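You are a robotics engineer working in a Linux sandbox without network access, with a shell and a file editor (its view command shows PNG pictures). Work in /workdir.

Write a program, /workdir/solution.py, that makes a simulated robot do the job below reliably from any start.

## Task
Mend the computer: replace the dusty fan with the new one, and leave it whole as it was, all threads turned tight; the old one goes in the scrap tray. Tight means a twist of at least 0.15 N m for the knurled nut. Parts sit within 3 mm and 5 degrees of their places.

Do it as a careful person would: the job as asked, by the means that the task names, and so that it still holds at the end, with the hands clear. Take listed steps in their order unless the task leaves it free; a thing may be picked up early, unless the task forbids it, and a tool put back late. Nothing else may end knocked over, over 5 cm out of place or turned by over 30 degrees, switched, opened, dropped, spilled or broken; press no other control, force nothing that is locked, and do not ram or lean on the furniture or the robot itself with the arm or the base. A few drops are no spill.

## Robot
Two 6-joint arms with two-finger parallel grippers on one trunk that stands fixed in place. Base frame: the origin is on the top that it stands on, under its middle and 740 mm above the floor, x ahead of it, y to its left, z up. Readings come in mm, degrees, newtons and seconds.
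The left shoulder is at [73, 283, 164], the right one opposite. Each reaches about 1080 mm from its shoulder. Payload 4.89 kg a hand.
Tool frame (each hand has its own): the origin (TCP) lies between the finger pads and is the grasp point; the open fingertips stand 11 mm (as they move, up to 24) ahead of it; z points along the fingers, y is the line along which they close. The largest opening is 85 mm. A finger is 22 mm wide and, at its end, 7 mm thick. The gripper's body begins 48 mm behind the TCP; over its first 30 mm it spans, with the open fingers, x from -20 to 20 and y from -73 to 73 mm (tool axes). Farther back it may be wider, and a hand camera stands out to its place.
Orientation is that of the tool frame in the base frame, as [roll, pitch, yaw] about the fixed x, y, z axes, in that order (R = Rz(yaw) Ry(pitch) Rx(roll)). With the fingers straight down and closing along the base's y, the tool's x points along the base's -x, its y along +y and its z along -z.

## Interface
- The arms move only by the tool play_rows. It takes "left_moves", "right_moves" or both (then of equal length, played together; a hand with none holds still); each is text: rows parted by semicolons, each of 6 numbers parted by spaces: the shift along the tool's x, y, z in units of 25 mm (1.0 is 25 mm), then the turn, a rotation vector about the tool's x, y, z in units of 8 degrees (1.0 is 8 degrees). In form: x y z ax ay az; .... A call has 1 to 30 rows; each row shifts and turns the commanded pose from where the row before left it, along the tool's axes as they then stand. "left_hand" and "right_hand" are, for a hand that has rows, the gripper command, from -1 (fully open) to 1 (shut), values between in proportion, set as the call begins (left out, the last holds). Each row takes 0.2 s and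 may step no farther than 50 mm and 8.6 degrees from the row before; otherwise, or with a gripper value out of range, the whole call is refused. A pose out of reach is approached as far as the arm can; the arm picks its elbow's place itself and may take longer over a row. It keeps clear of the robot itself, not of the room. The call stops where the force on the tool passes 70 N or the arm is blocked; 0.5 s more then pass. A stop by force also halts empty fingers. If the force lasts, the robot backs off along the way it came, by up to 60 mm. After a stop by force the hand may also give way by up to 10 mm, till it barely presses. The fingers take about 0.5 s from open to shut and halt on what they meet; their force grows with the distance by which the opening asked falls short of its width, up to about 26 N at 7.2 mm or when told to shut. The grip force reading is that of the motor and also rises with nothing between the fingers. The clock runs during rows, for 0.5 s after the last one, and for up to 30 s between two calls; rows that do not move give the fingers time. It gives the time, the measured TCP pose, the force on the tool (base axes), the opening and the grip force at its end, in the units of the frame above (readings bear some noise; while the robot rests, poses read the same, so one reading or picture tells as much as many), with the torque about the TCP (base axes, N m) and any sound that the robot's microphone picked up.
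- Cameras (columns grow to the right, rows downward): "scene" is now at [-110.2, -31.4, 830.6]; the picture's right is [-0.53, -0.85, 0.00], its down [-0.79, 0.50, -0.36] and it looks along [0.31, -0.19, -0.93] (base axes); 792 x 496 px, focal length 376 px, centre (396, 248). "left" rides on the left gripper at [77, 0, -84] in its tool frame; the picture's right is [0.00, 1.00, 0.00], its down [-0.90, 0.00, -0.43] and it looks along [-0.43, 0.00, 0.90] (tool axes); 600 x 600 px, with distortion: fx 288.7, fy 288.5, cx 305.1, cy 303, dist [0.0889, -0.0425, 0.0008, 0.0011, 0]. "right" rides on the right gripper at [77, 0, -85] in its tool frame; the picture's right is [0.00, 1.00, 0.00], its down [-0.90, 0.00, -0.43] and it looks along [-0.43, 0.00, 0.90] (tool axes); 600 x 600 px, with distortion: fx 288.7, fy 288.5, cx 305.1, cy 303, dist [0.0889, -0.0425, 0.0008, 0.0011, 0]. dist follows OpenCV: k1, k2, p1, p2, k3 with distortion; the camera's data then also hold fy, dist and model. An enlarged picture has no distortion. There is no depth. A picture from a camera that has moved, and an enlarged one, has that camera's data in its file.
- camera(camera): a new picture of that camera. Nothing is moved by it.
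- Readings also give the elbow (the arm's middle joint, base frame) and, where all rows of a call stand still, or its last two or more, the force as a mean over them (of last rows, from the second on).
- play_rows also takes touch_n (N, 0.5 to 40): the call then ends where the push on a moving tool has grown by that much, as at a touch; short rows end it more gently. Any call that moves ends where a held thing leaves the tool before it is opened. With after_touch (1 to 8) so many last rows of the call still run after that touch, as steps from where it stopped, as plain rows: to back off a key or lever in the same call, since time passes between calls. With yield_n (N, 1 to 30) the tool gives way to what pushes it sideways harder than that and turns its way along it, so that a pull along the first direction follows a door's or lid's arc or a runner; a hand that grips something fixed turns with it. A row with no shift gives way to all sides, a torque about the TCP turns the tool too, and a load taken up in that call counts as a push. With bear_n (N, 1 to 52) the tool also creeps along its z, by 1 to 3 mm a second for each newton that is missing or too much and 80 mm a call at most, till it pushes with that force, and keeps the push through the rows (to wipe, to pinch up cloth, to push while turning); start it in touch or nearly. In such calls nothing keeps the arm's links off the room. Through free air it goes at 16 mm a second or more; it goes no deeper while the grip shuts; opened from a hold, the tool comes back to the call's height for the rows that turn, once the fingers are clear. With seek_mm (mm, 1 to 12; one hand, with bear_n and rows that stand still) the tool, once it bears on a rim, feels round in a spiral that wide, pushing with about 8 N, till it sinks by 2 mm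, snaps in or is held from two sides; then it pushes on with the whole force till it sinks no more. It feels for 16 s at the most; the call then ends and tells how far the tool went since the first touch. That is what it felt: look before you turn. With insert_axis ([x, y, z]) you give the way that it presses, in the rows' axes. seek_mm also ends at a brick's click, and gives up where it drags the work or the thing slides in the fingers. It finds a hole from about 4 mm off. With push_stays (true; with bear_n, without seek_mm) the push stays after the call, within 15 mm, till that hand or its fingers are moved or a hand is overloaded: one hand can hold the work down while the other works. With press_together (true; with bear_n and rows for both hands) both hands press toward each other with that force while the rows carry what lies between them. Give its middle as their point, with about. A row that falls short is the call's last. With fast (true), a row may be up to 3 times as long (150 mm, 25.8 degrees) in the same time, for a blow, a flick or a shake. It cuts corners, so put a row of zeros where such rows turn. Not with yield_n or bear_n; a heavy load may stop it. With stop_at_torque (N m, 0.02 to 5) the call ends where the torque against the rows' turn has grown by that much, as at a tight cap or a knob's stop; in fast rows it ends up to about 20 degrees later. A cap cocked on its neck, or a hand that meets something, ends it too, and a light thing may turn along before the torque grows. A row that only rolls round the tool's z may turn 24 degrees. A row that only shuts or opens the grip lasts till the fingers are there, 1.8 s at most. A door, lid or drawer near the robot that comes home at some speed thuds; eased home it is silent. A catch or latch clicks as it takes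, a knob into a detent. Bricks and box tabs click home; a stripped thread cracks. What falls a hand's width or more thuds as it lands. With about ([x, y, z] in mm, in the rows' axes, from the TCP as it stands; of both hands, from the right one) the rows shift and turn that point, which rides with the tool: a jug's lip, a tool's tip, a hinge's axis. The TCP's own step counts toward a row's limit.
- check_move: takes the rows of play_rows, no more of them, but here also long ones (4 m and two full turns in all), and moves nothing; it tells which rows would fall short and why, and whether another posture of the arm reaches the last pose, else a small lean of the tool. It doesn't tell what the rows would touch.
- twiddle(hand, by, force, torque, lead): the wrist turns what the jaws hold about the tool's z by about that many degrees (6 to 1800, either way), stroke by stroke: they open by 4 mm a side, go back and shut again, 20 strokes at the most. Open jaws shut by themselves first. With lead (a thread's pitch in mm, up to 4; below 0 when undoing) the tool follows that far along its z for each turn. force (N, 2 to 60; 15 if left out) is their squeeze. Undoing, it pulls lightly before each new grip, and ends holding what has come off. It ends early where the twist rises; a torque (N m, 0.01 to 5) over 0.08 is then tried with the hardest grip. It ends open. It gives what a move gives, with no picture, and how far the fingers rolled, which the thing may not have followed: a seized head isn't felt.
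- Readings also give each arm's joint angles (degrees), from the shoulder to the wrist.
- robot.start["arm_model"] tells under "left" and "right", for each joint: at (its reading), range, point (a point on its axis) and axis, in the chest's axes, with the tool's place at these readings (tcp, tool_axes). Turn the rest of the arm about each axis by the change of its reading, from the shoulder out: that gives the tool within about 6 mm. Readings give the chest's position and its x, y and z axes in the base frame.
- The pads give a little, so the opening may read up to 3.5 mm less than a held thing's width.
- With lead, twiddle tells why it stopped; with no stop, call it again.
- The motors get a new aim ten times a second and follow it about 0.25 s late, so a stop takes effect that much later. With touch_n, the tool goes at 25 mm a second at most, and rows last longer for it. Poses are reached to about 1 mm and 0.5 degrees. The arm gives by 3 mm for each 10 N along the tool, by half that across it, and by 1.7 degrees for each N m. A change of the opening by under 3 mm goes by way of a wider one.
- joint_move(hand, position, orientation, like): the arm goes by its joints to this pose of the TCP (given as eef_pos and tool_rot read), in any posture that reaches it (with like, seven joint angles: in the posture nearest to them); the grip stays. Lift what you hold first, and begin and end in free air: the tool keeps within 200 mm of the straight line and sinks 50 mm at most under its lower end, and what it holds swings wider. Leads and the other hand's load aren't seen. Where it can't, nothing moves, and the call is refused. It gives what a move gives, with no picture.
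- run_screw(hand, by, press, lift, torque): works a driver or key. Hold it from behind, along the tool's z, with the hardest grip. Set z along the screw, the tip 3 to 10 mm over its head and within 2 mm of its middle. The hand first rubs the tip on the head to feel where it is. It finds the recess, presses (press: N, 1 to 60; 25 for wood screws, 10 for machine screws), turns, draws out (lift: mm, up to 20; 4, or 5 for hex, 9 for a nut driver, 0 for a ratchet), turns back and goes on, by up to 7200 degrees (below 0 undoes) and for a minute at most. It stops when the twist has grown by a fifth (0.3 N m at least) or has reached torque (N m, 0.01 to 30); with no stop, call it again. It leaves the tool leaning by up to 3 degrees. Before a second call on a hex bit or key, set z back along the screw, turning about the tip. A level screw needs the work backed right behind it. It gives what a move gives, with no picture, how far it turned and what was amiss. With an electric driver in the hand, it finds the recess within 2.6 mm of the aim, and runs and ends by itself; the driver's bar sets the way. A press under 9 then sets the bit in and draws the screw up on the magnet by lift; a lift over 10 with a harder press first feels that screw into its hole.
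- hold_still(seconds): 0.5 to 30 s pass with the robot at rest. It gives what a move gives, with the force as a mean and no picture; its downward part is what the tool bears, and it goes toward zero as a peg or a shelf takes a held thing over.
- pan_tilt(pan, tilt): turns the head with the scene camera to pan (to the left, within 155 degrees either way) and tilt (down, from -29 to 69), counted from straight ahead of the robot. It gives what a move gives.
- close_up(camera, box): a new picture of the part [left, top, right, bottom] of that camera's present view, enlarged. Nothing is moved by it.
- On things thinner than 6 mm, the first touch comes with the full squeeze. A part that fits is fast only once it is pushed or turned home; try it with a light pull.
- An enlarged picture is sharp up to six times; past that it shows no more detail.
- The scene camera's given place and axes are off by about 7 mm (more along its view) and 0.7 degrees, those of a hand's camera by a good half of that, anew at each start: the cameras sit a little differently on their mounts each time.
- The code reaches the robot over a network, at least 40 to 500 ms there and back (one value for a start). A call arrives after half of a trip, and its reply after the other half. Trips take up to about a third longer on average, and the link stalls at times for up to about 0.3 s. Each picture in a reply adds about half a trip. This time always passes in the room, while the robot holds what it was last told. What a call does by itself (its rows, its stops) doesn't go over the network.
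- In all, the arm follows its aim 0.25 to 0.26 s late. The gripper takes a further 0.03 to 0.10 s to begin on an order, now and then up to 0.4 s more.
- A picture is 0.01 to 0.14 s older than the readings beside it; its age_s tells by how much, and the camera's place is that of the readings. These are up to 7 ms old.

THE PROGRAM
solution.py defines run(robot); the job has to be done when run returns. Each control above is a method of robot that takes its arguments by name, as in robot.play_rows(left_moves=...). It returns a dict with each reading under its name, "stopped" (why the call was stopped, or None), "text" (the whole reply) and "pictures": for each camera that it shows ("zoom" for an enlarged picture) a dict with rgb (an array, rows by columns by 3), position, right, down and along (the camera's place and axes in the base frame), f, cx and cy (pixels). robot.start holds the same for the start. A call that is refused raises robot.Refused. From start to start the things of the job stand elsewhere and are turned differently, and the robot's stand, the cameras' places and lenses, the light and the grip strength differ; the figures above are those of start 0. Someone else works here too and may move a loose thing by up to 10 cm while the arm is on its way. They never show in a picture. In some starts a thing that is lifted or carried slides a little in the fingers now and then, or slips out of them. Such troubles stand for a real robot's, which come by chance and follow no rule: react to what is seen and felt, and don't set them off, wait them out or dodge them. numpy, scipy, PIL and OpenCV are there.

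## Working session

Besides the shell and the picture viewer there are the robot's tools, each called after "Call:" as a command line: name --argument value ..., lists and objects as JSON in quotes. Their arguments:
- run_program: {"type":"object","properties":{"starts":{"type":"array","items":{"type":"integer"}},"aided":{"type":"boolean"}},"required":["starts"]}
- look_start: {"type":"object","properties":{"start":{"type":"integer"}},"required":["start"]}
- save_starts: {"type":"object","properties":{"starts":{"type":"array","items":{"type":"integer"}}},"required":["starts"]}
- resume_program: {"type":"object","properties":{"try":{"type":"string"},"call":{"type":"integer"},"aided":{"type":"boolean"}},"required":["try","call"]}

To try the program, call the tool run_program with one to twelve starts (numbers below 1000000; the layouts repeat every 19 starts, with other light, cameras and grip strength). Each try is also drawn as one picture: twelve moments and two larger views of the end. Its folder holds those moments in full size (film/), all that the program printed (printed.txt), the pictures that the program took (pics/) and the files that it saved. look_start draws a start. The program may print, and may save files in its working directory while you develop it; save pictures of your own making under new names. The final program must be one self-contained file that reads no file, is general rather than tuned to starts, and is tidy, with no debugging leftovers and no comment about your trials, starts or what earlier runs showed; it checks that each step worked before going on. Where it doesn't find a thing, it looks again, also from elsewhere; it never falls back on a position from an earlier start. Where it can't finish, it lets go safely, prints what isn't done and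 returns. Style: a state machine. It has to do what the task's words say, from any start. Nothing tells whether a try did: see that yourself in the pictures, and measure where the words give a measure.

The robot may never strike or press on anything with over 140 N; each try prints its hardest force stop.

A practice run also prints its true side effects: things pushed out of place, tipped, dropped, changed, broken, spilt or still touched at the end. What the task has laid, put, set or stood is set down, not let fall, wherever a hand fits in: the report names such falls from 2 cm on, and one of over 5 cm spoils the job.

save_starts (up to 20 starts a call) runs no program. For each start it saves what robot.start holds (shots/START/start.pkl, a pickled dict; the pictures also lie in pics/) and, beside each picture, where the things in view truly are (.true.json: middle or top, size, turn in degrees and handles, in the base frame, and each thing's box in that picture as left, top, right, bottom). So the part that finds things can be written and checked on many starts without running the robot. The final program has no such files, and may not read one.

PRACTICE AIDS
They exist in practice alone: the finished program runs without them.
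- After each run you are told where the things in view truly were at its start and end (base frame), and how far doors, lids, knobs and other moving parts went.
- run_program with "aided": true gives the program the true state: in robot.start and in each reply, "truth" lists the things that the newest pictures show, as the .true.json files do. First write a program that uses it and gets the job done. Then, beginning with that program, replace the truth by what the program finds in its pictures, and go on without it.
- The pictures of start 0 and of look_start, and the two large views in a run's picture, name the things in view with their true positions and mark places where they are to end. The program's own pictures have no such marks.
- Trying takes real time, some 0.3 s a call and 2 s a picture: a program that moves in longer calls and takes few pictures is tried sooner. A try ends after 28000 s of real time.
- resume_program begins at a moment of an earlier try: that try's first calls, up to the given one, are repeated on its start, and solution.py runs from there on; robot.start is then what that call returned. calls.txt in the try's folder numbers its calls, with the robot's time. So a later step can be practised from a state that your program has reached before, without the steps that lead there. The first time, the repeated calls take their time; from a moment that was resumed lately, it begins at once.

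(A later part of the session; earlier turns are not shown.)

```bash
cd /workdir/dev; cat p3_view.py p4_search.py
```

```text
# ---------------------------------------------------------------- pictures

def camera_pose(picture):
    axes = np.column_stack([picture['right'], picture['down'], picture['along']])
    return pose(picture['position'], Rotation.from_matrix(axes).as_matrix())


class View:
    """A picture with the pose of its camera and, for a hand's camera, that of the hand."""

    def __init__(self, picture, tool=None, mount=None):
        self.picture, self.tool = picture, tool
        self.camera = camera_pose(picture) if tool is None else tool @ mount
        self.image = cv2.GaussianBlur(picture['rgb'].astype(np.float32), (0, 0), 0.8)
        self.clear = np.ones(self.image.shape[:2], np.uint8)

    def project(self, points, camera=None):
        camera = self.camera if camera is None else camera
        local = (np.asarray(points, float) - camera[:3, 3]) @ camera[:3, :3]
        depth = np.maximum(local[..., 2], 1.0)
        x, y = np.clip(local[..., 0] / depth, -1.4, 1.4), np.clip(local[..., 1] / depth, -1.4, 1.4)
        pic = self.picture
        if pic.get('dist') is not None:
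            k1, k2, p1, p2, k3 = pic['dist']
            r2 = np.minimum(x * x + y * y, 2.2)
            gain = 1 + r2 * (k1 + r2 * (k2 + r2 * k3))
            x, y = (x * gain + 2 * p1 * x * y + p2 * (r2 + 2 * x * x),
                    y * gain + 2 * p2 * x * y + p1 * (r2 + 2 * y * y))
        return np.stack([pic['cx'] - 0.5 + pic['f'] * x, pic['cy'] - 0.5 + pic.get('fy', pic['f']) * y], -1)

    def pixel_mm(self, point):
        """The width of a pixel at that point."""
        return float(np.linalg.norm(point - self.camera[:3, 3]) / self.picture['f'])

    def hide(self, points):
        """Leaves out the part of the picture that the body with these corners covers."""
        hull = cv2.convexHull(self.project(points).round().astype(np.int32))
        cv2.fillConvexPoly(self.clear, hull, 0)

    def sample(self, points):
        """Colours at a two-dimensional array of points, and which of them are in plain view."""
        at = self.project(points).astype(np.float32)
        return (cv2.remap(self.image, at, None, cv2.INTER_LINEAR, borderMode=cv2.BORDER_REPLICATE),
                cv2.remap(self.clear, at, None, cv2.INTER_NEAREST) > 0)

    def colour(self, points):
        """The median colour of those points that are in view."""
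        rgb, clear = self.sample(points[None])
        return np.median(rgb[clear], axis=0) if clear.any() else np.full(3, np.nan)

    def plan(self, frame, half, step):
        """The frame's xy plane as seen from straight above: columns along x, rows along y."""
        count = np.round(np.broadcast_to(half, 2) / step).astype(int)
        x, y = np.meshgrid(*(np.arange(-n, n + 1) * step for n in count))
        return self.sample(place(frame, np.stack([x, y, 0 * x], -1)))


def showing(outline, where, view):
    """Those points of an outline whose edges face the camera in the right way."""
    toward = place(np.linalg.inv(where), view.camera[:3, 3]) - outline[:, :3]
    slope = (toward * outline[:, 3:6]).sum(1) / np.maximum(toward[:, 2], 1)
    return outline[(slope > outline[:, 7]) & (slope <= outline[:, 8])]


class Matches:
    """The edges that a picture shows within reach (mm) of an outline's points."""

    def __init__(self, view, outline, where, reach):
        points = showing(outline, where, view)
        pixel = view.pixel_mm(where[:3, 3])
        step = max(0.5 * pixel, reach / 20)
        count = max(4, int(np.ceil(reach / step)))
        across = np.arange(-count - 1, count + 2) * step
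        normal = points[:, None, 3:6]
        line = points[:, None, :3] + across[:, None] * normal
        samples = [view.sample(place(where, line + shift * np.cross(normal, (0, 0, 1))))
                   for shift in (-0.4, 0, 0.4)]
        rgb = np.mean([colours for colours, _ in samples], axis=0)
        clear = samples[1][1][:, count - 3:count + 6].all(1)

        fall = (rgb[:, :-2] - rgb[:, 2:]) * pixel / step
        shade = points[:, 6:7]
        strength = np.where(shade == 0, np.sqrt((fall ** 2).mean(2)), shade * fall.mean(2))
        contrast = strength / (rgb[:, 1:-1].mean(2) + 25)
        peak = (strength[:, 1:-1] >= strength[:, :-2]) & (strength[:, 1:-1] > strength[:, 2:])
        merit = (peak & samples[1][1][:, 2:-2]) * np.sqrt(np.maximum(contrast[:, 1:-1], 0))
        best = (merit * np.exp(-(across[2:-2] / (count * step)) ** 2)).argmax(1)
        row = np.arange(len(points))
        found = clear & (merit[row, best] > np.sqrt(LEAST_CONTRAST))
        a, b, c = (strength[row, best + k] for k in range(3))
        offset = across[best + 2] + step * 0.5 * (a - c) / np.minimum(a - 2 * b + c, -1e-6)

        self.view, self.in_view, self.pixel = view, int(clear.sum()), pixel
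        self.points, offset = points[found], offset[found]
        on_edge = self.points[:, :3] + offset[:, None] * self.points[:, 3:6]
        self.seen = view.project(place(where, on_edge))
        along = view.project(place(where, on_edge + np.cross(self.points[:, 3:6], (0, 0, 1)))) - self.seen
        self.across = along[:, ::-1] * (1, -1) * pixel / np.linalg.norm(along, axis=1, keepdims=True)

    def misses(self, where, camera=None):
        """How far (mm) each point lies off its edge with the thing at that pose."""
        at = self.view.project(place(where, self.points[:, :3]), camera)
        return ((at - self.seen) * self.across).sum(1)


LEAST_CONTRAST = 0.035


def softened(misses, scale):
    """Residuals whose squares grow only slowly past the scale, so that stray edges count little."""
    return np.sign(misses) * np.sqrt(np.log1p((misses / scale) ** 2))


def fit(views, outline, guess, spread, reaches=(3.0, 1.5, 0.8)):
    """Moves an outline onto the edges in pictures; spread is the guess's doubt on each of six axes.
    Gives the pose, the share of the points in view that lie on an edge, and their number."""
    step, spread = np.zeros(6), np.asarray(spread, float)

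    def misses(step):
        where = guess @ nudge(step)
        return np.concatenate([m.misses(where) for m in matches])

    for reach in reaches:
        matches = [Matches(view, outline, guess @ nudge(step), reach) for view in views]
        in_view, pixel = sum(m.in_view for m in matches), max(m.pixel for m in matches)
        if sum(len(m.points) for m in matches) < 8:
            return guess, 0.0, in_view
        scale = max(reach / 4, 0.5 * pixel)
        step = least_squares(lambda s: np.r_[softened(misses(s), scale), s / spread], step,
                             method='lm', max_nfev=80).x
    return guess @ nudge(step), (np.abs(misses(step)) < max(0.45, 0.7 * pixel)).sum() / in_view, in_view


def edge_fields(view, frame, half, step):
    """Over a plane: the direction in which it gets lighter, and the doubled direction of its edges."""
    fine = int(np.clip(np.ceil(step / view.pixel_mm(frame[:3, 3]) / 1.5), 1, 4))
    rgb, clear = view.plan(frame, half, step / fine)
    rgb = np.log(cv2.blur(rgb, (fine | 1, fine | 1))[::fine, ::fine] + 20)
    clear = cv2.erode(clear[::fine, ::fine].astype(np.uint8), np.ones((3, 3), np.uint8))
    gx, gy = cv2.Sobel(rgb, cv2.CV_32F, 1, 0, scale=1 / 8), cv2.Sobel(rgb, cv2.CV_32F, 0, 1, scale=1 / 8)
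    lx, ly = gx.mean(2), gy.mean(2)
    light = clear / (np.hypot(lx, ly) + 0.05)
    either = clear / ((gx ** 2 + gy ** 2).mean(2) + 0.05 ** 2)
    fields = lx * light, ly * light, (gx ** 2 - gy ** 2).mean(2) * either, 2 * (gx * gy).mean(2) * either
    return [cv2.GaussianBlur(field, (0, 0), 0.5) for field in fields]


def sweep(view, outline, around, half, turn, step, count=4):
    """Where an outline matches the picture best, as scores with poses: in the xy plane of a pose,
    within half (mm) of it and turn (degrees) to either side."""
    radius = np.hypot(outline[:, 0], outline[:, 1]).max()
    cells, margin = int(np.ceil(half / step)), int(np.ceil(radius / step)) + 1
    size, fields = 2 * cells + 1, {}
    best, best_yaw = np.full((size, size), -1, np.float32), np.zeros((size, size))
    stride = max(1, round(len(outline) / 220))
    steps = int(np.ceil(np.radians(turn) * radius / (1.6 * step)))
    for yaw in np.linspace(-turn, turn, 2 * steps + 1):
        spin = level(0, 0, 0, yaw)
        points = showing(outline[::stride], around @ spin, view)
        score = np.zeros((size, size), np.float32)
        for at, (nx, ny, _), shade in zip(place(spin, points[:, :3]), place(spin, points[:, 3:6]), points[:, 6]):
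            height = 3 * round(at[2] / 3)
            if height not in fields:
                fields[height] = edge_fields(view, around @ pose((0, 0, height)), (cells + margin) * step, step)
            u, v = margin + round(at[0] / step), margin + round(at[1] / step)
            lx, ly, c, s = (field[v:v + size, u:u + size] for field in fields[height])
            a, b, wa, wb = (lx, ly, -shade * nx, -shade * ny) if shade else (c, s, nx * nx - ny * ny, 2 * nx * ny)
            score += cv2.addWeighted(a, float(wa), b, float(wb), 0)
        score /= len(points)
        best_yaw[score > best] = yaw
        best = np.maximum(best, score)
    found = []
    for _ in range(count):
        v, u = np.unravel_index(best.argmax(), best.shape)
        if best[v, u] < 0.1:
            break
        found.append((best[v, u], around @ level((u - cells) * step, (v - cells) * step, 0, best_yaw[v, u])))
        cv2.circle(best, (int(u), int(v)), int(np.ceil(8 / step)), -1, -1)
    return found


# How far a guess may be off: along and about a thing's x, y and z.
STANDING = (4, 4, 0.3, 0.03, 0.03, 4)
LYING = (4, 4, 4, 0.03, 0.03, 4)
HELD = (3, 0.3, 2, 0.2, 3, 0.7)
FREE = (6, 6, 6, 3, 3, 4)
FALLEN = (8, 8, 10, 8, 8, 8)


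def track(views, thing, guess, spread, reaches=(3.0, 1.5, 0.8), least=0.55):
    """The pose of a thing that lies close to a guess, or None if it isn't there."""
    where, share, in_view = fit(views, thing.outline, guess, spread, reaches)
    enough = in_view > 0.25 * sum(len(showing(thing.outline, where, view)) for view in views)
    return where if share > least and enough and any(thing.looks_right(view, where) for view in views) else None


def detect(view, thing, around, half, spread, turn=180.0):
    """The pose of a thing that lies within half (mm) of a pose, or None if it isn't there."""
    step = float(np.clip(thing.size[0] / 50, 1.2, 2.5) * np.clip(half / 200, 1, 1.3))
    step = max(step, 0.8 * view.pixel_mm(around[:3, 3]))
    for _, guess in sweep(view, thing.outline, around, half, min(turn, thing.period / 2), step):
        where = track([view], thing, guess, spread, (2 * step + 1, 3.0, 1.5, 0.8))
        if where is not None:
            return where
    return None


def detect_fallen(views, thing, around, half, heights):
    """From pictures taken from several sides: the pose of a thing within half (mm) of a pose,
    that may lean and lie at any of these heights."""
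    leans = [(0, 0)] + [angle * line[2:] for angle, count in ((13, 6), (27, 12)) for line in circle(0, 0, 1, count)]
    planes = [nudge((*around[:2, 3], z, *lean, 0)) for z in heights for lean in leans]
    step = float(np.clip(thing.size[0] / 36, 1.2, 3))
    for view in views:
        found = [hit for plane in planes for hit in sweep(view, thing.outline, plane, half, thing.period / 2, step, 2)]
        guesses = []
        for _, guess in sorted(found, key=lambda hit: tilt_of(hit[1]) / 400 - hit[0]):
            if len(guesses) < 16 and sum(apart(guess, other) < 8 for other in guesses) < 3:
                guesses.append(guess)
        fits = [fit(views, thing.outline, guess, FALLEN, (8.0, 5.0, 3.0, 1.5, 0.8)) for guess in guesses]
        for guess, _, _ in sorted(fits, key=lambda result: -result[1] * np.sqrt(result[2]))[:4]:
            where = track(views, thing, guess, FALLEN, least=0.68)
            if where is not None:
                return where
    return None


LABEL_STROKES = ([(-4.3, 0.9), (-3.4, 1.4), (-3.4, -1.4)], [(-4.3, -1.4), (-2.6, -1.4)],
                 [(-2.0, 0.8), (-1.6, 1.35), (-0.8, 1.35), (-0.4, 0.7), (-2.0, -1.4), (-0.3, -1.4)],
                 [(1.9, 1.5), (3.1, -1.5), (4.3, 1.5)])


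def read_label(view, where):
    """A fan's pose, turned by the quarter turns that make its '12 V' read along its x."""
    drawn = np.zeros((101, 101), np.uint8)
    cv2.polylines(drawn, [np.round(np.array(line) * 10 + 50).astype(np.int32) for line in LABEL_STROKES],
                  False, 255, 5)
    drawn = cv2.GaussianBlur(drawn.astype(np.float32), (0, 0), 2.5)

    def likeness(candidate):
        seen = view.plan(candidate, 5.6, 0.1)[0].min(2)
        return cv2.matchTemplate(seen, drawn, cv2.TM_CCOEFF_NORMED).max()

    return max((where @ level(0, 0, 0, turn) for turn in (0, 90, 180, 270)), key=likeness)


def solve_mount(sightings, mount, where):
    """From edges of one thing in several pictures: the camera's pose on the hand, and the thing's pose."""
    doubt = np.array((4, 4, 4, 0.5, 0.5, 0.5, 30, 30, 8, 0.2, 0.2, 10))

    def residuals(x, scale):
        thing, camera = where @ nudge(x[6:]), mount @ nudge(x[:6])
        misses = np.concatenate([m.misses(thing, m.view.tool @ camera) for m in sightings])
        return np.r_[softened(misses, scale) * max(scale, 1), x / doubt]

    x = np.zeros(12)
    for scale in (4, 0.3):
        x = least_squares(residuals, x, args=(scale,), method='lm').x
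    return mount @ nudge(x[:6]), where @ nudge(x[6:])
```

```bash
cd /workdir/dev; cat p5_arm.py
```

```text
# ---------------------------------------------------------------- the arms

class Setback(Exception):
    """A step hasn't worked; its state may be begun again."""


DOWNWARD = pose(rotation=np.diag([1.0, -1.0, -1.0]))
WRIST_OFFSET = 134.0    # of the TCP from the plane in which the arm folds
WRIST_RANGE = 168.0
ROWS_TO_STOP = 3        # that are still played once a load has slipped out


def hand_at(x, y, z, yaw, pitch=0.0):
    return level(x, y, z, yaw) @ DOWNWARD @ nudge((0, 0, 0, 0, pitch, 0))


def fingertips(gap):
    """How far the fingertips stand ahead of the TCP."""
    return float(np.interp(gap, (25, 50, 57, 65, 85), (24, 21, 19.8, 17.8, 11)))


class Arm:
    def __init__(self, robot, side):
        self.robot, self.side = robot, side
        self.base = np.array(robot.start['arm_model'][side]['point'][0][:2])
        self.load = self.held = None    # the thing in the fingers, and its pose in the tool's frame
        self.read(robot.start)
        self.aim = self.pose

    def read(self, reply):
        turn = Rotation.from_euler('xyz', reply[self.side + '_tool_rot'], degrees=True)
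        self.pose = pose(reply[self.side + '_eef_pos'], turn.as_matrix())
        self.gap = reply[self.side + '_finger_gap']

    def heading(self, tool):
        """The way the arm points with its hand straight down at that place."""
        x, y = tool[:2, 3] - self.base
        aside = np.arcsin(min(1.0, WRIST_OFFSET / np.hypot(x, y)))
        return float(np.degrees(np.arctan2(y, x) + (aside if self.side == 'left' else -aside)))

    def yaw_for(self, tool, wrist):
        """The hand's yaw at that place with the last joint at that angle."""
        return wrist + 180 + self.heading(tool)

    def wrist(self, tool):
        upright = tool @ DOWNWARD
        yaw = np.degrees(np.arctan2(upright[1, 0] - upright[0, 1], upright[0, 0] + upright[1, 1]))
        return wrap(yaw - self.yaw_for(tool, 0))

    def between(self, start, goal, pace, turn=8.0):
        """Poses in steps to the goal, turning the way round that keeps the last joint in its range."""
        ends = []
        for tool in (start, goal):
            yaw = self.yaw_for(tool, self.wrist(tool))
            ends.append(np.r_[tool[:3, 3], yaw, difference(hand_at(*tool[:3, 3], yaw), tool)[3:]])
        change = ends[1] - ends[0]
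        count = int(np.ceil(max(np.linalg.norm(change[:3]) / pace, np.linalg.norm(change[3:]) / turn, 1)))
        steps = (ends[0] + change * k / count for k in range(1, count + 1))
        return [hand_at(*step[:4]) @ nudge((0, 0, 0, *step[4:])) for step in steps]

    def rows(self, poses):
        return [difference(a, b) / (25, 25, 25, 8, 8, 8) for a, b in zip([self.aim] + poses, poses)]

    def moves(self, rows):
        return {self.side + '_moves': '; '.join(' '.join(f'{value:.5f}' for value in row) for row in rows)}

    def reaches(self, *goals):
        poses = [self.aim]
        for goal in goals:
            poses += self.between(poses[-1], goal, 150, 45)
        if abs(self.wrist(goals[-1])) > WRIST_RANGE or len(poses) > 30:
            return False
        return 'fall short' not in self.robot.check_move(**self.moves(self.rows(poses[1:])))['text']

    def follow(self, poses, gap=None, **options):
        """Plays poses as rows. False if the touch, twist or seating asked for has ended them early."""
        if gap is not None:
            options[self.side + '_hand'] = float(np.clip(1 - 2 * gap / 85, -1, 1))
        path = [self.aim]
        for first in range(0, len(poses), 30):
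            rows = self.rows(poses[first:first + 30])
            path += poses[first:first + 30]
            reply = self.robot.play_rows(**self.moves(rows), **options)
            self.read(reply)
            why, short = reply['stopped'] or '', 'out of reach' in reply['text']
            self.aim = self.pose if why or short or 'bear_n' in options else path[-1]
            if self.load and ('left the tool' in why or self.gap < self.load.size[1] - 7):
                part, self.load = self.load, None
                stop = np.argmin([np.linalg.norm(tool[:3, 3] - self.pose[:3, 3]) for tool in path])
                part.where, part.fallen = path[max(0, stop - ROWS_TO_STOP)] @ self.held, True
                raise Setback(f'the {part.name} has slipped out of the fingers')
            if short:
                raise Setback('a pose is out of reach')
            if why and 'asked' not in why and 'seek_mm' not in options:
                raise Setback(why)
            if why:
                return False
        return True

    def move(self, goal, pace=35.0, gap=None, **options):
        poses = self.between(self.aim, goal, pace)
        return self.follow(poses + poses[-1:], gap, **options)

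    def settle(self, goal):
        """Takes up the millimetre or so by which a pose is missed."""
        for _ in range(6):
            error = difference(self.pose, goal)
            error[3:] *= np.abs(error[3:]) > 0.6
            if np.hypot(*error[:2]) < 0.55 and abs(error[2]) < 1 and not error[3:].any():
                return
            self.move(self.aim @ nudge(error * (1 if np.linalg.norm(error) > 3 else 0.6)), 6)

    def feel(self, shift, touch=5.0, pace=2.0):
        """Goes straight by a shift, or up or down by a number, till two touches in a row stop it.
        Gives the distance not gone."""
        shift = np.array((0, 0, shift) if np.isscalar(shift) else shift)
        goal, end = pose(shift) @ self.aim, self.pose[:3, 3] + shift
        for _ in range(4):
            before = self.pose[:3, 3]
            if self.follow(self.between(self.aim, goal, pace), touch_n=touch) \
                    or np.linalg.norm(self.pose[:3, 3] - before) < 1:
                break
        return float((end - self.pose[:3, 3]) @ shift / max(np.linalg.norm(shift), 1e-6))

    def seek(self):
        """Feels round for the hole that the load has missed, and pushes it in."""
        self.follow([self.aim] * 3, bear_n=8, seek_mm=4, insert_axis=(-self.aim[2, :3]).round(4).tolist())

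    def roll(self, angle, pace=23.5, **options):
        """Turns about the fingers' axis, clockwise from above for angles over 0."""
        count = max(1, int(np.ceil(abs(angle) / pace)))
        return self.follow([self.aim @ level(0, 0, 0, angle * k / count) for k in range(1, count + 1)], **options)

    def grip(self, gap):
        self.follow([self.aim] * 3, gap)

    def release(self, gap):
        self.load.where, self.load.fallen = self.pose @ self.held, False
        self.load = None
        self.grip(gap)
```

```bash
cd /workdir/dev; sed -n 1,420p p6_job.py
```

```text
# ---------------------------------------------------------------- the job

class State(Enum):
    SURVEY = 'find the computer, the new fan and the tray'
    CALIBRATE = 'measure the computer and the hand camera'
    UNSCREW = 'unscrew the nut'
    STOW_NUT = 'put the nut aside'
    STOW_DUCT = 'put the duct aside'
    SCRAP_FAN = 'put the dusty fan in the scrap tray'
    FIT_FAN = 'fit the new fan'
    FIT_DUCT = 'fit the duct'
    FIT_NUT = 'set the nut on its stud'
    RUN_NUT = 'run the nut down'
    TIGHTEN = 'tighten the nut'
    INSPECT = 'look the work over'
    DONE = 'done'


TRIES = 8                   # of one state
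THREAD = 5.0                # the length over which the nut is threaded
STROKE = 300.0              # degrees of the last joint in one turn of the hand
LOOSE_HEIGHT = 33.0         # over the table, at which a load clears whatever may lie loose on it
PARKED = -165.0             # the heading of the spare arm
TIGHT = 0.25                # N m at which tightening ends
LOOKOUT = hand_at(400, 420, 400, 180)
WORK_AREA = (280, -20)
HEAD_AIMS = ((-10, 69), (-45, 66), (25, 66))
# Where the hand stands to measure the computer: x, y, z and yaw in its frame, and the hand's pitch.
MEASURING_POSES = ((0, 30, 175, 270, 0), (-30, 18, 105, 0, 15), (0, 18, 78, 270, -15),
                   (25, 30, 80, 180, 0), (-10, 0, 80, 115, 0))


class Job:
    def __init__(self, robot):
        self.robot = robot
        self.arm, self.spare = Arm(robot, 'left'), Arm(robot, 'right')
        self.lens = View(robot.start['pictures']['left'])
        self.mount = self.nominal_mount = np.linalg.inv(self.arm.pose) @ self.lens.camera
        self.table, self.bare = 0.0, None
        self.barred = []        # turns of the hand at which the fingers have met something beside a part

        fan = dict(size=(50, 50, 15), period=90, grip_height=9, open_gap=66, seat=pose((FAN_X, 0, -3)), entry=10)
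        self.computer = Thing('computer', computer_outline(), looks_like_computer, (180, 150, 23), 360,
                              middle=(2.4, 17.9, -19.6), stands=53, blocks=COMPUTER_BLOCKS)
        self.tray = Thing('scrap tray', tray_outline(), looks_like_tray, (120, 100, 26), 180, stands=26,
                          blocks=walls(0, 0, 119, 99, 0))
        self.nut = Thing('nut', nut_outline(), looks_like_nut, (25, 25, 14), 0, grip_height=14, open_gap=42,
                         seat=pose((STUD_X, 0, 14)), entry=11, seated=True)
        self.duct = Thing('duct', duct_outline(), looks_like_duct, (113, 57, 14), 360, grip_height=8.5,
                          open_gap=72, seat=pose(), entry=14, seated=True)
        self.old_fan = Thing('dusty fan', fan_outline(0), has_dusty_label, seated=True, **fan)
        self.new_fan = Thing('new fan', fan_outline(-1), has_blue_label, **fan)
        self.things = (self.computer, self.tray, self.nut, self.duct, self.old_fan, self.new_fan)

    # ------------------------------------------------------------ seeing

    def look(self, points=None):
        """A picture from the hand: enlarged round these points, else whole; the fingers left out."""
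        if points is None:
            picture = self.robot.camera(camera='left')['pictures']['left']
        else:
            at = np.clip(self.lens.project(points, self.arm.pose @ self.mount), 0, 600)
            half = float(np.clip(np.ptp(at, axis=0).max() / 2 + 8, 60, 230))
            middle = np.clip((at.min(0) + at.max(0)) / 2, half, 600 - half)
            box = np.r_[middle - half, middle + half].round().astype(int).tolist()
            picture = self.robot.close_up(camera='left', box=box)['pictures']['zoom']
        view = View(picture, self.arm.pose, self.mount)
        inner, tip = self.arm.gap / 2, fingertips(self.arm.gap)
        for side in (-1, 1):
            root = corners((-12, 12), (side * inner, side * (inner + 20)), (tip - 38,))
            finger = corners((-11.5, 11.5), (side * (inner - 0.5), side * (inner + 9)), (tip + 0.5,))
            knuckle = corners((-20, 20), (side * 5, side * 75), (-50,))
            view.hide(place(view.tool, np.r_[root, finger]))
            view.hide(place(view.tool, np.r_[root, knuckle]))
        view.hide(place(view.tool, corners((-22, 22), (-60, 60), (-48, -70))))
        return view

    def overview(self, pan, tilt):
        self.robot.pan_tilt(pan=pan, tilt=tilt)
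        return View(self.robot.camera(camera='scene')['pictures']['scene'])

    def sight(self, view, thing, around, half):
        """Notes where the thing is if the picture shows it within half (mm) of a pose."""
        spread = STANDING if thing.stands else LYING
        if thing.stands:
            around = raised(around, self.table + thing.stands - around[2, 3])
        if not thing.fallen:
            around = levelled(around)
        where = track([view], thing, around, spread) if half < 50 else None
        if where is None:
            where = detect(view, thing, around, half, spread)
        if where is not None:
            thing.where = where
        return where is not None

    def on_table(self, thing, x, y):
        """The pose of a thing that stands there, taking it to be half way between table and board."""
        return level(x, y, self.table + (thing.stands or thing.size[2] + 5))

    def hover(self, where, height, turn=0, back=0):
        """Takes the hand to a place from which its camera sees that pose."""
        x, y, z = where[:3, 3]
        for more in (0, 30):
            for yaw in (yaw_of(self.arm.aim) + turn, 180, 90, 45, 135, 225, 270):
                goal = hand_at(x, y, z + height + more, yaw) @ pose((back + more, 0, 0))
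                if self.arm.reaches(*self.way(goal, pace=150)):
                    return self.travel(goal)
        raise Setback('no place to look from is in reach')

    def seen_close(self, thing):
        self.hover(thing.where, 50 + thing.size[0] / 4)
        view = self.look(thing.box(thing.where, 35))
        if not self.sight(view, thing, thing.where, 35):
            return False
        if thing is self.new_fan:
            thing.where = read_label(view, thing.where)
        return True

    def seen_fallen(self, part, last):
        """Looks from three sides for a part that has come to lie anyhow near a pose."""
        around, views = self.on_table(part, *last[:2, 3]), []
        for turn in (0, 120, 120):
            self.hover(around, 135, turn, back=-25)
            views.append(self.look(part.box(raised(around, 25), 65)))
        where = detect_fallen(views, part, around, 60, self.table + part.size[2] + np.arange(0, 70, 14))
        if where is None:
            return False
        part.where, part.fallen = where, True
        return self.seen_close(part)

    def find(self, thing):
        """Measures a thing from close by, looking wider and from elsewhere if it isn't where it was."""
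        if thing.seated:
            self.find(self.computer)
            thing.where = self.computer.where @ thing.seat
            return
        last, fallen = thing.where, thing.fallen
        if last is not None:
            if self.seen_fallen(thing, last) if fallen else self.seen_close(thing):
                return
            self.hover(last, 150)
            around = self.on_table(thing, *last[:2, 3])
            if self.sight(self.look(), thing, around, 140) and self.seen_close(thing):
                return
            if not fallen and not thing.stands and self.seen_fallen(thing, last):
                return
        for aim in HEAD_AIMS:
            self.withdraw()
            if self.sight(self.overview(*aim), thing, self.on_table(thing, *WORK_AREA), 360) \
                    and self.seen_close(thing):
                return
        for x, y in ((220, 130), (220, -80), (230, -270), (420, -220), (420, 0)):
            around = self.on_table(thing, x, y)
            self.hover(around, 220)
            if self.sight(self.look(), thing, around, 170) and self.seen_close(thing):
                return
        thing.where = last
        raise Setback(f'the {thing.name} is nowhere to be seen')

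    def see_with_load(self, target):
        """Measures, in one picture, how the load sits in the fingers and where its target stands."""
        arm, part = self.arm, self.arm.load
        view = self.look(np.r_[target.box(target.where), part.box(arm.pose @ arm.held, 8)])
        where = track([view], part, view.tool @ arm.held, HELD, (5.0, 3.0, 1.5, 0.8))
        if where is None:
            raise Setback(f'the {part.name} sits askew in the fingers')
        arm.held = np.linalg.inv(view.tool) @ where
        view.hide(part.box(where, 1))
        if not self.sight(view, target, target.where, 35):
            view = self.look()
            view.hide(part.box(where, 1))
            if not self.sight(view, target, target.where, 130):
                raise Setback(f'the {target.name} is not where it was')

    def map_table(self, view):
        """Notes, for places on the table, how far it is from there to anything else."""
        step, half = 4, (300, 440)
        rgb, clear = view.plan(level(*WORK_AREA, 0), half, step)
        light = rgb.mean(2) + 1
        tint = rgb / light[..., None]
        grey = clear & (np.ptp(tint, axis=2) < 0.3) & (light > 0.5 * np.percentile(light[clear], 90))
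        bare = grey & (np.abs(tint - np.median(tint[grey], axis=0)).max(2) < 0.08)
        room = cv2.distanceTransform(np.pad(bare, 1).astype(np.uint8), cv2.DIST_L2, 5)[1:-1, 1:-1] * step
        y, x = np.indices(room.shape) * step
        self.bare = np.c_[(x - half[0] + WORK_AREA[0]).ravel(), (y - half[1] + WORK_AREA[1]).ravel(),
                          np.zeros(room.size), room.ravel()]

    # ------------------------------------------------------------ moving about

    def clearance(self, points, margin, slope, part=None):
        """How far points stay from the things other than this part."""
        return min(thing.clearance(self.computer.where @ thing.seat if thing.seated else thing.where,
                                   points, margin, slope)
                   for thing in self.things if thing is not part and (thing.seated or thing.where is not None))

    def lifted(self, tool, exactly=False):
        """A pose of the hand, raised if need be to the lowest height at which it and its load may pass there."""
        arm = self.arm
        if arm.load:
            length, width, height = arm.load.size
            under = corners(np.linspace(-length, length, 10) / 2, np.linspace(-width, width, 5) / 2, (0, -height))
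            tips = corners((-11, 0, 11), (-arm.gap / 2 - 9, arm.gap / 2 + 9), (fingertips(arm.gap),))
            lows = place(tool, np.r_[place(arm.held, under), tips])
        else:
            lows = place(tool, corners((-22, 0, 22), np.linspace(-54, 54, 7), (fingertips(0) + 12,)))
        by = max(self.table + LOOSE_HEIGHT - lows[:, 2].min(), 8 - self.clearance(lows, 12, 1, arm.load))
        return raised(tool, by if exactly or by > 0 else 0)

    def way(self, goal, pace):
        """Poses to the goal, or to the lowest safe place over it. A load is kept as low as is safe."""
        arm, loaded = self.arm, self.arm.load is not None
        across = arm.between(self.lifted(arm.aim), self.lifted(goal), pace, 8 if pace < 50 else 45)
        poses = [arm.aim]
        for tool in [self.lifted(tool, loaded) for tool in [arm.aim] + across]:
            poses += arm.between(poses[-1], tool, 1.5 * pace if len(poses) > 1 else pace / 2, 8.2 if pace < 50 else 46)
        return poses[1:]

    def travel(self, goal, gap=None):
        poses = self.way(goal, 15 if self.arm.load else 30)
        self.arm.follow(poses + poses[-1:], gap)

    def withdraw(self):
        """Takes the hand straight up and out of the scene camera's way."""
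        if apart(self.arm.aim, LOOKOUT) > 5:
            self.arm.move(raised(self.arm.aim, max(0, LOOKOUT[2, 3] - self.arm.aim[2, 3])), 45)
            self.arm.move(LOOKOUT, 45, gap=85)

    def come_over(self, where):
        """Brings the hand, at its present height, over a pose."""
        self.arm.move(hand_at(*where[:2, 3], self.arm.aim[2, 3], 180), 45)

    def park_spare_arm(self):
        """Draws the right arm in and swings it round behind its base."""
        arm = self.spare
        heading = arm.heading(arm.pose)
        if abs(heading - PARKED) > 5:
            pivot = level(*arm.base, 0, heading)
            arm.move(pose(place(pivot, (380, WRIST_OFFSET, 600)), arm.aim[:3, :3]), 45)
            tucked = np.linalg.inv(pivot) @ arm.aim
            angles = np.linspace(heading, PARKED, int(abs(heading - PARKED) / 6.5) + 2)[1:]
            arm.follow([level(*arm.base, 0, angle) @ tucked for angle in angles])

    # ------------------------------------------------------------ picking up and setting down

    def finger_room(self, part, tool, gap):
        """How far the fingertips stay from the table and the other things with the hand at that pose."""
        across = np.linspace(part.size[1] / 2 + 1, gap / 2 + 9, 5)
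        tips = place(tool, corners(np.linspace(-11, 11, 6), np.r_[across, -across], (fingertips(gap),)))
        return min(self.clearance(tips, 2, 4, part), tips[:, 2].min() - self.table + 1)

    def grasps(self, part, turn):
        """Poses of the hand in the part's frame, each with how odd it is: the plain one, deep and in the
        middle, and for a loose part others that are off the middle, shallow, or lean less than the part."""
        plain = level(0, 0, part.grip_height, turn) @ DOWNWARD
        if part.seated:
            return [(0, plain)]
        roll, pitch = difference(part.where @ plain, levelled(part.where @ plain) @ DOWNWARD)[3:5]
        leans = [(0, 0), (0, pitch), (roll / 2, pitch), (roll, pitch)] if tilt_of(part.where) > 4 else [(0, 0)]
        along, pivot = (part.size[0] - self.nut.size[0]) / 3, part.grip_height + 4
        return [(bool(shift) + bool(lift) + odd,
                 plain @ nudge((shift, 0, pivot - lift, *lean, 0)) @ pose((0, 0, -pivot)))
                for odd, lean in enumerate(leans) for shift in {0, -along, along} for lift in (0, 4)]

    def choose_grasp(self, part, turns):
        """The turn and pose of the hand in the part's frame, and its opening, that suit best."""
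        options = []
        for turn in turns:
            for odd, grasp in self.grasps(part, turn):
                swing = abs(self.arm.wrist(part.where @ grasp) - self.arm.wrist(self.arm.aim))
                for gap in (part.open_gap, part.size[1] + 7):
                    room = 2 if part.seated else np.clip(self.finger_room(part, part.where @ grasp, gap), -6, 2)
                    demerit = (self.barred.count(turn % 180) - room // 2, odd, part is self.new_fan and turn % 180 > 0,
                               -gap, swing)
                    options.append((demerit, turn, grasp, gap))
        for _, turn, grasp, gap in sorted(options, key=lambda option: option[0]):
            tool = part.where @ grasp
            if self.arm.reaches(*self.way(tool, pace=150), tool):
                return turn, grasp, gap
        raise Setback(f'the {part.name} is out of reach')

    def pick(self, part, turns):
        """Takes a part by one of these turns of the hand."""
        arm = self.arm
        turn, grasp, gap = self.choose_grasp(part, turns)

        def tool_at(back):
            return part.where @ grasp @ pose((0, 0, -back))

        def look_again():
            expected = part.where
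            if not self.sight(self.look(part.box(expected, 20)), part, expected, 20) \
                    or np.any(np.abs(difference(expected, part.where)) > (6, 6, 6, 10, 10, 10)):
                raise Setback(f'the {part.name} has moved')

        tips = corners((-11, 11), (-gap / 2, gap / 2), (fingertips(gap),))
        depth = 5 - place(grasp, tips)[:, 2].min()
        self.travel(tool_at(depth), gap)
        if arm.feel(tool_at(depth)[2, 3] - arm.pose[2, 3], 6, 5) > 3:
            self.barred.append(turn % 180)
            raise Setback(f'something is in the way over the {part.name}')
        look_again()
        arm.settle(tool_at(depth))
        short = arm.feel(tool_at(0)[:3, 3] - tool_at(depth)[:3, 3], 6)
        look_again()
        if short > 2.5:
            self.barred.append(turn % 180)
            if short > depth - 7 or len(self.barred) < 2:
                raise Setback(f'the fingers find no room beside the {part.name}')
        arm.settle(tool_at(short + 1 if short > 2.5 else 0))
        arm.grip(0)
        if abs(arm.gap - part.size[1]) > 3.5:
            raise Setback(f'the fingers have missed the {part.name}')
        self.take_hold(part, turn)

    def take_hold(self, part, turn):
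        """Notes the part as held, squared up by the fingers, and lifts it off what it stands on."""
        arm = self.arm
        x, _, z = place(np.linalg.inv(arm.pose), part.where[:3, 3])
        up = arm.pose[:3, :3].T @ part.where[:3, 2]
        pitch = np.degrees(np.arctan2(-up[0], -up[2]))
        arm.load, arm.held = part, nudge((x, 0, z, 0, pitch, 0)) @ DOWNWARD @ level(0, 0, 0, -turn)
        guarded, part.seated, self.barred = part.seated or part.fallen, False, []
        if guarded and arm.feel(part.entry + 3, 4 if part is self.nut else 12, 3) > 4:
            arm.release(part.open_gap)
            part.fallen = True
            raise Setback(f'the {part.name} sticks')

    def set_down(self, goal, gap):
        """Lowers the load till it stands at about that pose, and opens the fingers to that gap."""
        arm, part = self.arm, self.arm.load
        to_go = goal[2, 3] - (arm.pose @ arm.held)[2, 3]
        if arm.feel(to_go + 13, 6, 4) > 3 or not 1 < arm.feel(-26, 4) < 25:
            raise Setback(f'the {part.name} meets no support where it should')
        arm.release(gap)

    def free_spot(self, part):
        """A pose on the bare table near the computer, on the side away from the working arm."""
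        spots, room = self.bare[:, :3], self.bare[:, 3]
        for thing in self.things:
            if thing is not part and thing.where is not None and not thing.seated:
                room = np.minimum(room, thing.distance(spots) - 25)
        offset = spots[:, :2] - self.computer.where[:2, 3]
        lacking = np.maximum(0, 50 + part.size[0] / 4 - room)
        cost = np.hypot(*offset.T) + 20 * lacking + 5 * np.maximum(0, offset[:, 1]) + 5 * np.maximum(0, -offset[:, 0])
        x, y, _ = spots[cost.argmin()]
        return level(x, y, self.table + part.size[2], yaw_of(self.computer.where))

    def put_aside(self):
        arm, part = self.arm, self.arm.load
        goal = self.free_spot(part)
        for turn in (0, 180) if part.period else (yaw_of(arm.aim @ arm.held) - yaw_of(goal), 270):
            tool = goal @ level(0, 0, 0, turn) @ np.linalg.inv(arm.held)
            if arm.reaches(*self.way(tool, pace=150), tool):
                self.travel(tool)
                self.set_down(goal, part.open_gap)
                self.travel(arm.aim)
                if not self.sight(self.look(part.box(part.where, 20)), part, part.where, 20):
                    raise Setback(f'the {part.name} is not where it was put')
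                return
        raise Setback(f'no free place for the {part.name} is in reach')

    def fit_part(self, part, turns, rest=0.0):
        """Brings a part to rest at that height over its seat. If it gives only a poor hold where it lies,
        it is moved to a free place first."""
        arm = self.arm
        self.find(self.computer)
        for _ in range(3):
            self.find(part)
            if self.in_seat(part, rest):
                return
            self.pick(part, turns)
            x, _, z = arm.held[:3, 3]
            square = tilt_of(DOWNWARD @ arm.held) < 4 and (not part.period or abs(arm.held[1, 1]) > 0.9)
            if square and abs(x) < 4 and z < part.grip_height + 2.5:
                return self.insert(part, rest)
            self.put_aside()
        raise Setback(f'the {part.name} gives no good hold')

    def insert(self, part, rest):
        """Takes the load to its seat and lowers it till it rests at that height over the seat."""
        arm = self.arm
        spin = 0 if part.period else yaw_of(arm.aim @ arm.held) - yaw_of(self.computer.where)

        def tool_at(height):
            return raised(self.computer.where @ part.seat @ level(0, 0, 0, spin), height) @ np.linalg.inv(arm.held)

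        def over_seat():
            return (arm.pose @ arm.held)[2, 3] - (self.computer.where @ part.seat)[2, 3]

        for _ in range(4):
            self.travel(tool_at(0))
            self.see_with_load(self.computer)
            if apart(arm.pose, tool_at(0)) > 4:
                continue
            arm.settle(tool_at(over_seat()))
            if arm.feel(part.entry + 4 - over_seat(), 6, 4) > 3:
                continue
            self.see_with_load(self.computer)
            if apart(arm.pose, tool_at(0)) > 4:
                continue
            arm.settle(tool_at(part.entry + 3))
            arm.feel(rest - 2.5 - over_seat(), 6)
            if over_seat() > rest + 2:
                arm.seek()
            if over_seat() < rest + 2:
                return arm.release(part.open_gap)
            arm.feel(part.entry + 4 - over_seat(), 12, 3)
        raise Setback(f"the {part.name} won't go into its seat")

    def in_seat(self, part, rest=0.0):
        seat = self.computer.where @ part.seat
        x, y, z, *turn = difference(seat, part.where)
        if not part.period:
            return np.hypot(x, y) < 2 and z < rest + 2 and tilt_of(part.where) < 6
        return np.linalg.norm((x, y, z)) < 2.3 and np.linalg.norm(turn) < 3.5

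    def check_seated(self, part):
        """Looks whether a part sits in its seat."""
```

```bash
cd /workdir/dev; sed -n 421,900p p6_job.py
```

```text
        part.seated = False
        self.find(self.computer)
        seat = self.computer.where @ part.seat
        where = track([self.look(part.box(seat, 20))], part, seat, FREE if part.period else LYING, (5.0, 3.0, 1.5, 0.8))
        part.where = seat if where is None else where
        part.seated = where is not None and self.in_seat(part)
        part.fallen = not part.seated
        if not part.seated:
            raise Setback(f'the {part.name} is not in its seat')

    def place_in_tray(self):
        """The fan's pose in the tray that leaves most room round it and the fingers, and is in reach."""
        arm, tray = self.arm, self.tray
        reach = 31 + 13
        outer = np.r_[self.old_fan.box(arm.held), corners((-11, 11), (-reach, reach), (0,))]
        options = []
        for x, y in corners((0, -9, 9, -18, 18), (0, -7, 7, -14, 14), (0,))[:, :2]:
            for turn in range(0, 360, 15):
                goal = tray.where @ level(x, y, 4 + 15 - tray.size[2], turn)
                tool = goal @ np.linalg.inv(arm.held)
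                room = -tray.distance(place(tool, outer)).max() - 4
                swing = abs(arm.wrist(tool) - arm.wrist(arm.aim))
                if room > 2:
                    options.append((0.02 * swing + 0.1 * np.hypot(x, y) - min(room, 12), goal, tool))
        for _, goal, tool in sorted(options, key=lambda option: option[0]):
            if arm.reaches(*self.way(tool, pace=150), tool):
                return goal
        raise Setback('the tray is out of reach')

    def in_tray(self, fan):
        return self.tray.distance(fan.box(fan.where)).max() < 0 and fan.where[2, 3] < self.tray.where[2, 3] - 4

    def check_scrapped(self):
        fan, tray = self.old_fan, self.tray
        self.find(tray)
        view = self.look(tray.box(tray.where, 10))
        if not self.sight(view, fan, raised(tray.where, -7), 50) or not self.in_tray(fan):
            raise Setback('the dusty fan is not in the tray', State.SCRAP_FAN)

    # ------------------------------------------------------------ the nut

    def nut_rise(self):
        """How far the nut stands over its seat."""
        view = self.look(self.computer.box(self.computer.where))
        if not self.sight(view, self.computer, self.computer.where, 35):
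            raise Setback('the computer is not where it was')
        seat = self.computer.where @ self.nut.seat
        where = track([view], self.nut, raised(seat, 2.5), (0.05, 0.05, 4, 0.03, 0.03, 0.03))
        self.nut.where, self.nut.fallen = (seat, True) if where is None else (where, False)
        if where is None:
            return None
        return where[2, 3] - seat[2, 3]

    def straddle_nut(self, wrist):
        """Brings the open fingers round the nut on its stud, with the last joint at that angle.
        Gives the nut's height over its seat, or None if it isn't on the stud."""
        arm, nut = self.arm, self.nut

        def tool_at(rise):
            top = raised(self.computer.where @ nut.seat, rise)
            return hand_at(*top[:2, 3], top[2, 3] + nut.grip_height, arm.yaw_for(top, wrist))

        if apart(arm.pose, tool_at(0)) < 5 and arm.pose[2, 3] < tool_at(10)[2, 3]:
            arm.grip(nut.open_gap)
            arm.roll(arm.wrist(arm.aim) - wrist)
        else:
            self.find(self.computer)
            self.travel(tool_at(0), gap=nut.open_gap)
        for _ in range(3):
            rise = self.nut_rise()
            if rise is None:
                return None
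            height = arm.pose[2, 3] - tool_at(rise)[2, 3]
            if apart(arm.pose, tool_at(0)) > 5:
                break
            arm.settle(tool_at(rise + (height if height > 3 else 0)))
            if height <= 3:
                return rise
            arm.feel(-height, 6, 3)
        raise Setback("the fingers don't get round the nut")

    def grip_nut(self, gap=0):
        self.arm.grip(gap)
        if abs(self.arm.gap - self.nut.size[1]) > 3.5:
            raise Setback('the fingers have missed the nut')

    # ------------------------------------------------------------ states: each gives the next one

    def survey(self):
        self.park_spare_arm()
        self.withdraw()
        whole = Thing('computer', np.vstack([self.computer.outline, self.duct.outline]), looks_like_computer,
                      self.computer.size, 360)
        for aim in HEAD_AIMS:
            view = self.overview(*aim)
            self.computer.where = detect(view, whole, self.on_table(self.computer, *WORK_AREA), 360, STANDING)
            if self.computer.where is not None:
                self.map_table(view)
                for thing in (self.new_fan, self.tray):
                    self.sight(view, thing, self.on_table(thing, *WORK_AREA), 360)
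                return State.CALIBRATE
        raise Setback('the computer is nowhere to be seen')

    def calibrate(self):
        outline = np.vstack([self.computer.outline, self.duct.outline,
                             shifted(self.nut.outline, self.nut.seat[:3, 3])])
        whole = Thing('computer', outline, looks_like_computer, self.computer.size, 360, self.computer.middle)
        where, sightings = self.computer.where, []
        self.withdraw()
        self.come_over(where)
        for stand in MEASURING_POSES:
            goal = where @ hand_at(*stand)
            if not self.arm.reaches(goal):
                continue
            self.arm.move(goal)
            self.arm.grip(85)
            view = self.look(whole.box(where, 20))
            own = detect(view, whole, level(*where[:3, 3], yaw_of(where)), 25 if sightings else 50, FREE, 10)
            if own is not None:
                sightings.append(Matches(view, outline, own, 0.8))
                self.mount, where = solve_mount(sightings, self.nominal_mount, where)
        worst = max((np.median(np.abs(m.misses(where, m.view.tool @ self.mount))) for m in sightings),
                    default=np.inf)
        if len(sightings) < 4 or worst > 0.3:
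            self.mount = self.nominal_mount
            raise Setback("the pictures of the computer don't agree", State.SURVEY)
        self.computer.where = level(*where[:3, 3], yaw_of(where))
        self.table = where[2, 3] - self.computer.stands
        return State.UNSCREW

    def unscrew(self):
        arm, nut, last = self.arm, self.nut, None
        for _ in range(12):
            rise = self.straddle_nut(-STROKE / 2)
            if rise is None:
                raise Setback('the nut is not on its stud')
            self.grip_nut()
            arm.roll(-STROKE)
            may_be_off = rise > THREAD - 1.1 or (last is not None and rise - last < 0.3)
            if may_be_off:
                start, nut.where = arm.aim, arm.pose @ DOWNWARD @ pose((0, 0, -nut.grip_height))
                if arm.feel(6, 4, 1) < 2.5:
                    nut.seated, nut.where = False, arm.pose @ DOWNWARD @ pose((0, 0, -nut.grip_height))
                    self.take_hold(nut, 0)
                    return State.STOW_NUT
                arm.move(start)
            last = rise
        raise Setback("the nut doesn't come off")

    def stow_nut(self):
        if not self.arm.load:
            self.find(self.nut)
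            self.pick(self.nut, range(0, 360, 30))
        self.put_aside()
        return State.STOW_DUCT

    def stow_duct(self):
        self.find(self.duct)
        self.pick(self.duct, (0, 180))
        self.put_aside()
        return State.SCRAP_FAN

    def scrap_fan(self):
        arm, fan, tray = self.arm, self.old_fan, self.tray
        self.find(tray)
        self.find(fan)
        if not self.in_tray(fan):
            self.pick(fan, (0, 180) if fan.seated else (0, 90, 180, 270))
            for _ in range(4):
                goal, expected = self.place_in_tray(), tray.where
                self.travel(goal @ np.linalg.inv(arm.held))
                self.see_with_load(tray)
                if apart(expected, tray.where) < 3 and apart(arm.pose @ arm.held, goal) < 4:
                    break
            else:
                raise Setback("the tray doesn't stay put")
            self.set_down(goal, 62)
            self.check_scrapped()
        return State.INSPECT if self.new_fan.seated else State.FIT_FAN

    def fit_fan(self):
        self.fit_part(self.new_fan, (0, 90, 180, 270))
        self.check_seated(self.new_fan)
        return State.FIT_DUCT

    def fit_duct(self):
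        self.fit_part(self.duct, (0, 180))
        self.check_seated(self.duct)
        return State.FIT_NUT

    def fit_nut(self):
        self.fit_part(self.nut, range(0, 360, 30), rest=THREAD)
        return State.RUN_NUT

    def run_nut(self):
        for _ in range(12):
            rise = self.straddle_nut(STROKE / 2)
            if rise is None:
                raise Setback('the nut is not on its stud', State.FIT_NUT)
            if rise < 0.5:
                return State.TIGHTEN
            self.grip_nut(21.5)
            self.arm.roll(STROKE, bear_n=4, stop_at_torque=0.08)
        raise Setback("the nut doesn't run down")

    def tighten(self):
        stops = 0
        for _ in range(6):
            rise = self.straddle_nut(60)
            if rise is None or rise > 0.9:
                raise Setback('the nut is not down on the duct', State.RUN_NUT)
            if stops == 2:
                self.nut.seated = True
                return State.INSPECT
            self.grip_nut()
            before = self.arm.wrist(self.arm.pose)
            stopped = not self.arm.roll(120, 4, stop_at_torque=TIGHT if stops == 0 else 0.2)
            turned = before - self.arm.wrist(self.arm.pose)
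            stops = stops + 1 if stopped and (stops == 0 or turned < 25) else 0
        raise Setback("the nut doesn't get tight")

    def inspect(self):
        self.check_scrapped()
        self.check_seated(self.duct)
        self.check_seated(self.nut)
        self.withdraw()
        return State.DONE

    # ------------------------------------------------------------ the machine

    def let_go(self):
        """Leaves the hand empty and clear: a load goes to a free place."""
        for _ in range(3):
            try:
                if self.arm.load:
                    self.put_aside()
                else:
                    self.arm.grip(min(85, self.arm.gap + 12))
                    if self.computer.where is not None:
                        self.travel(self.arm.aim)
                    self.arm.grip(85)
                return
            except (Setback, self.robot.Refused) as trouble:
                print(f'While letting go: {trouble.args[0]}.')

    def work(self):
        state, failures = State.SURVEY, dict.fromkeys(State, 0)
        while state is not State.DONE and failures[state] < TRIES:
            try:
                state = getattr(self, state.name.lower())()
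            except (Setback, self.robot.Refused) as trouble:
                print(f'Trying to {state.value}: {trouble.args[0]}.')
                failures[state] += 1
                self.let_go()
                if isinstance(trouble, Setback) and len(trouble.args) > 1:
                    state = trouble.args[1]
        if state is State.DONE:
            print('The fan is replaced, the computer is whole and the nut is tight.')
            return
        states = list(State)
        print('Not done: ' + '; '.join(left.value for left in states[states.index(state):-1]) + '.')
        try:
            self.withdraw()
        except (Setback, self.robot.Refused) as trouble:
            print(f'While drawing back: {trouble.args[0]}.')


def run(robot):
    Job(robot).work()
```

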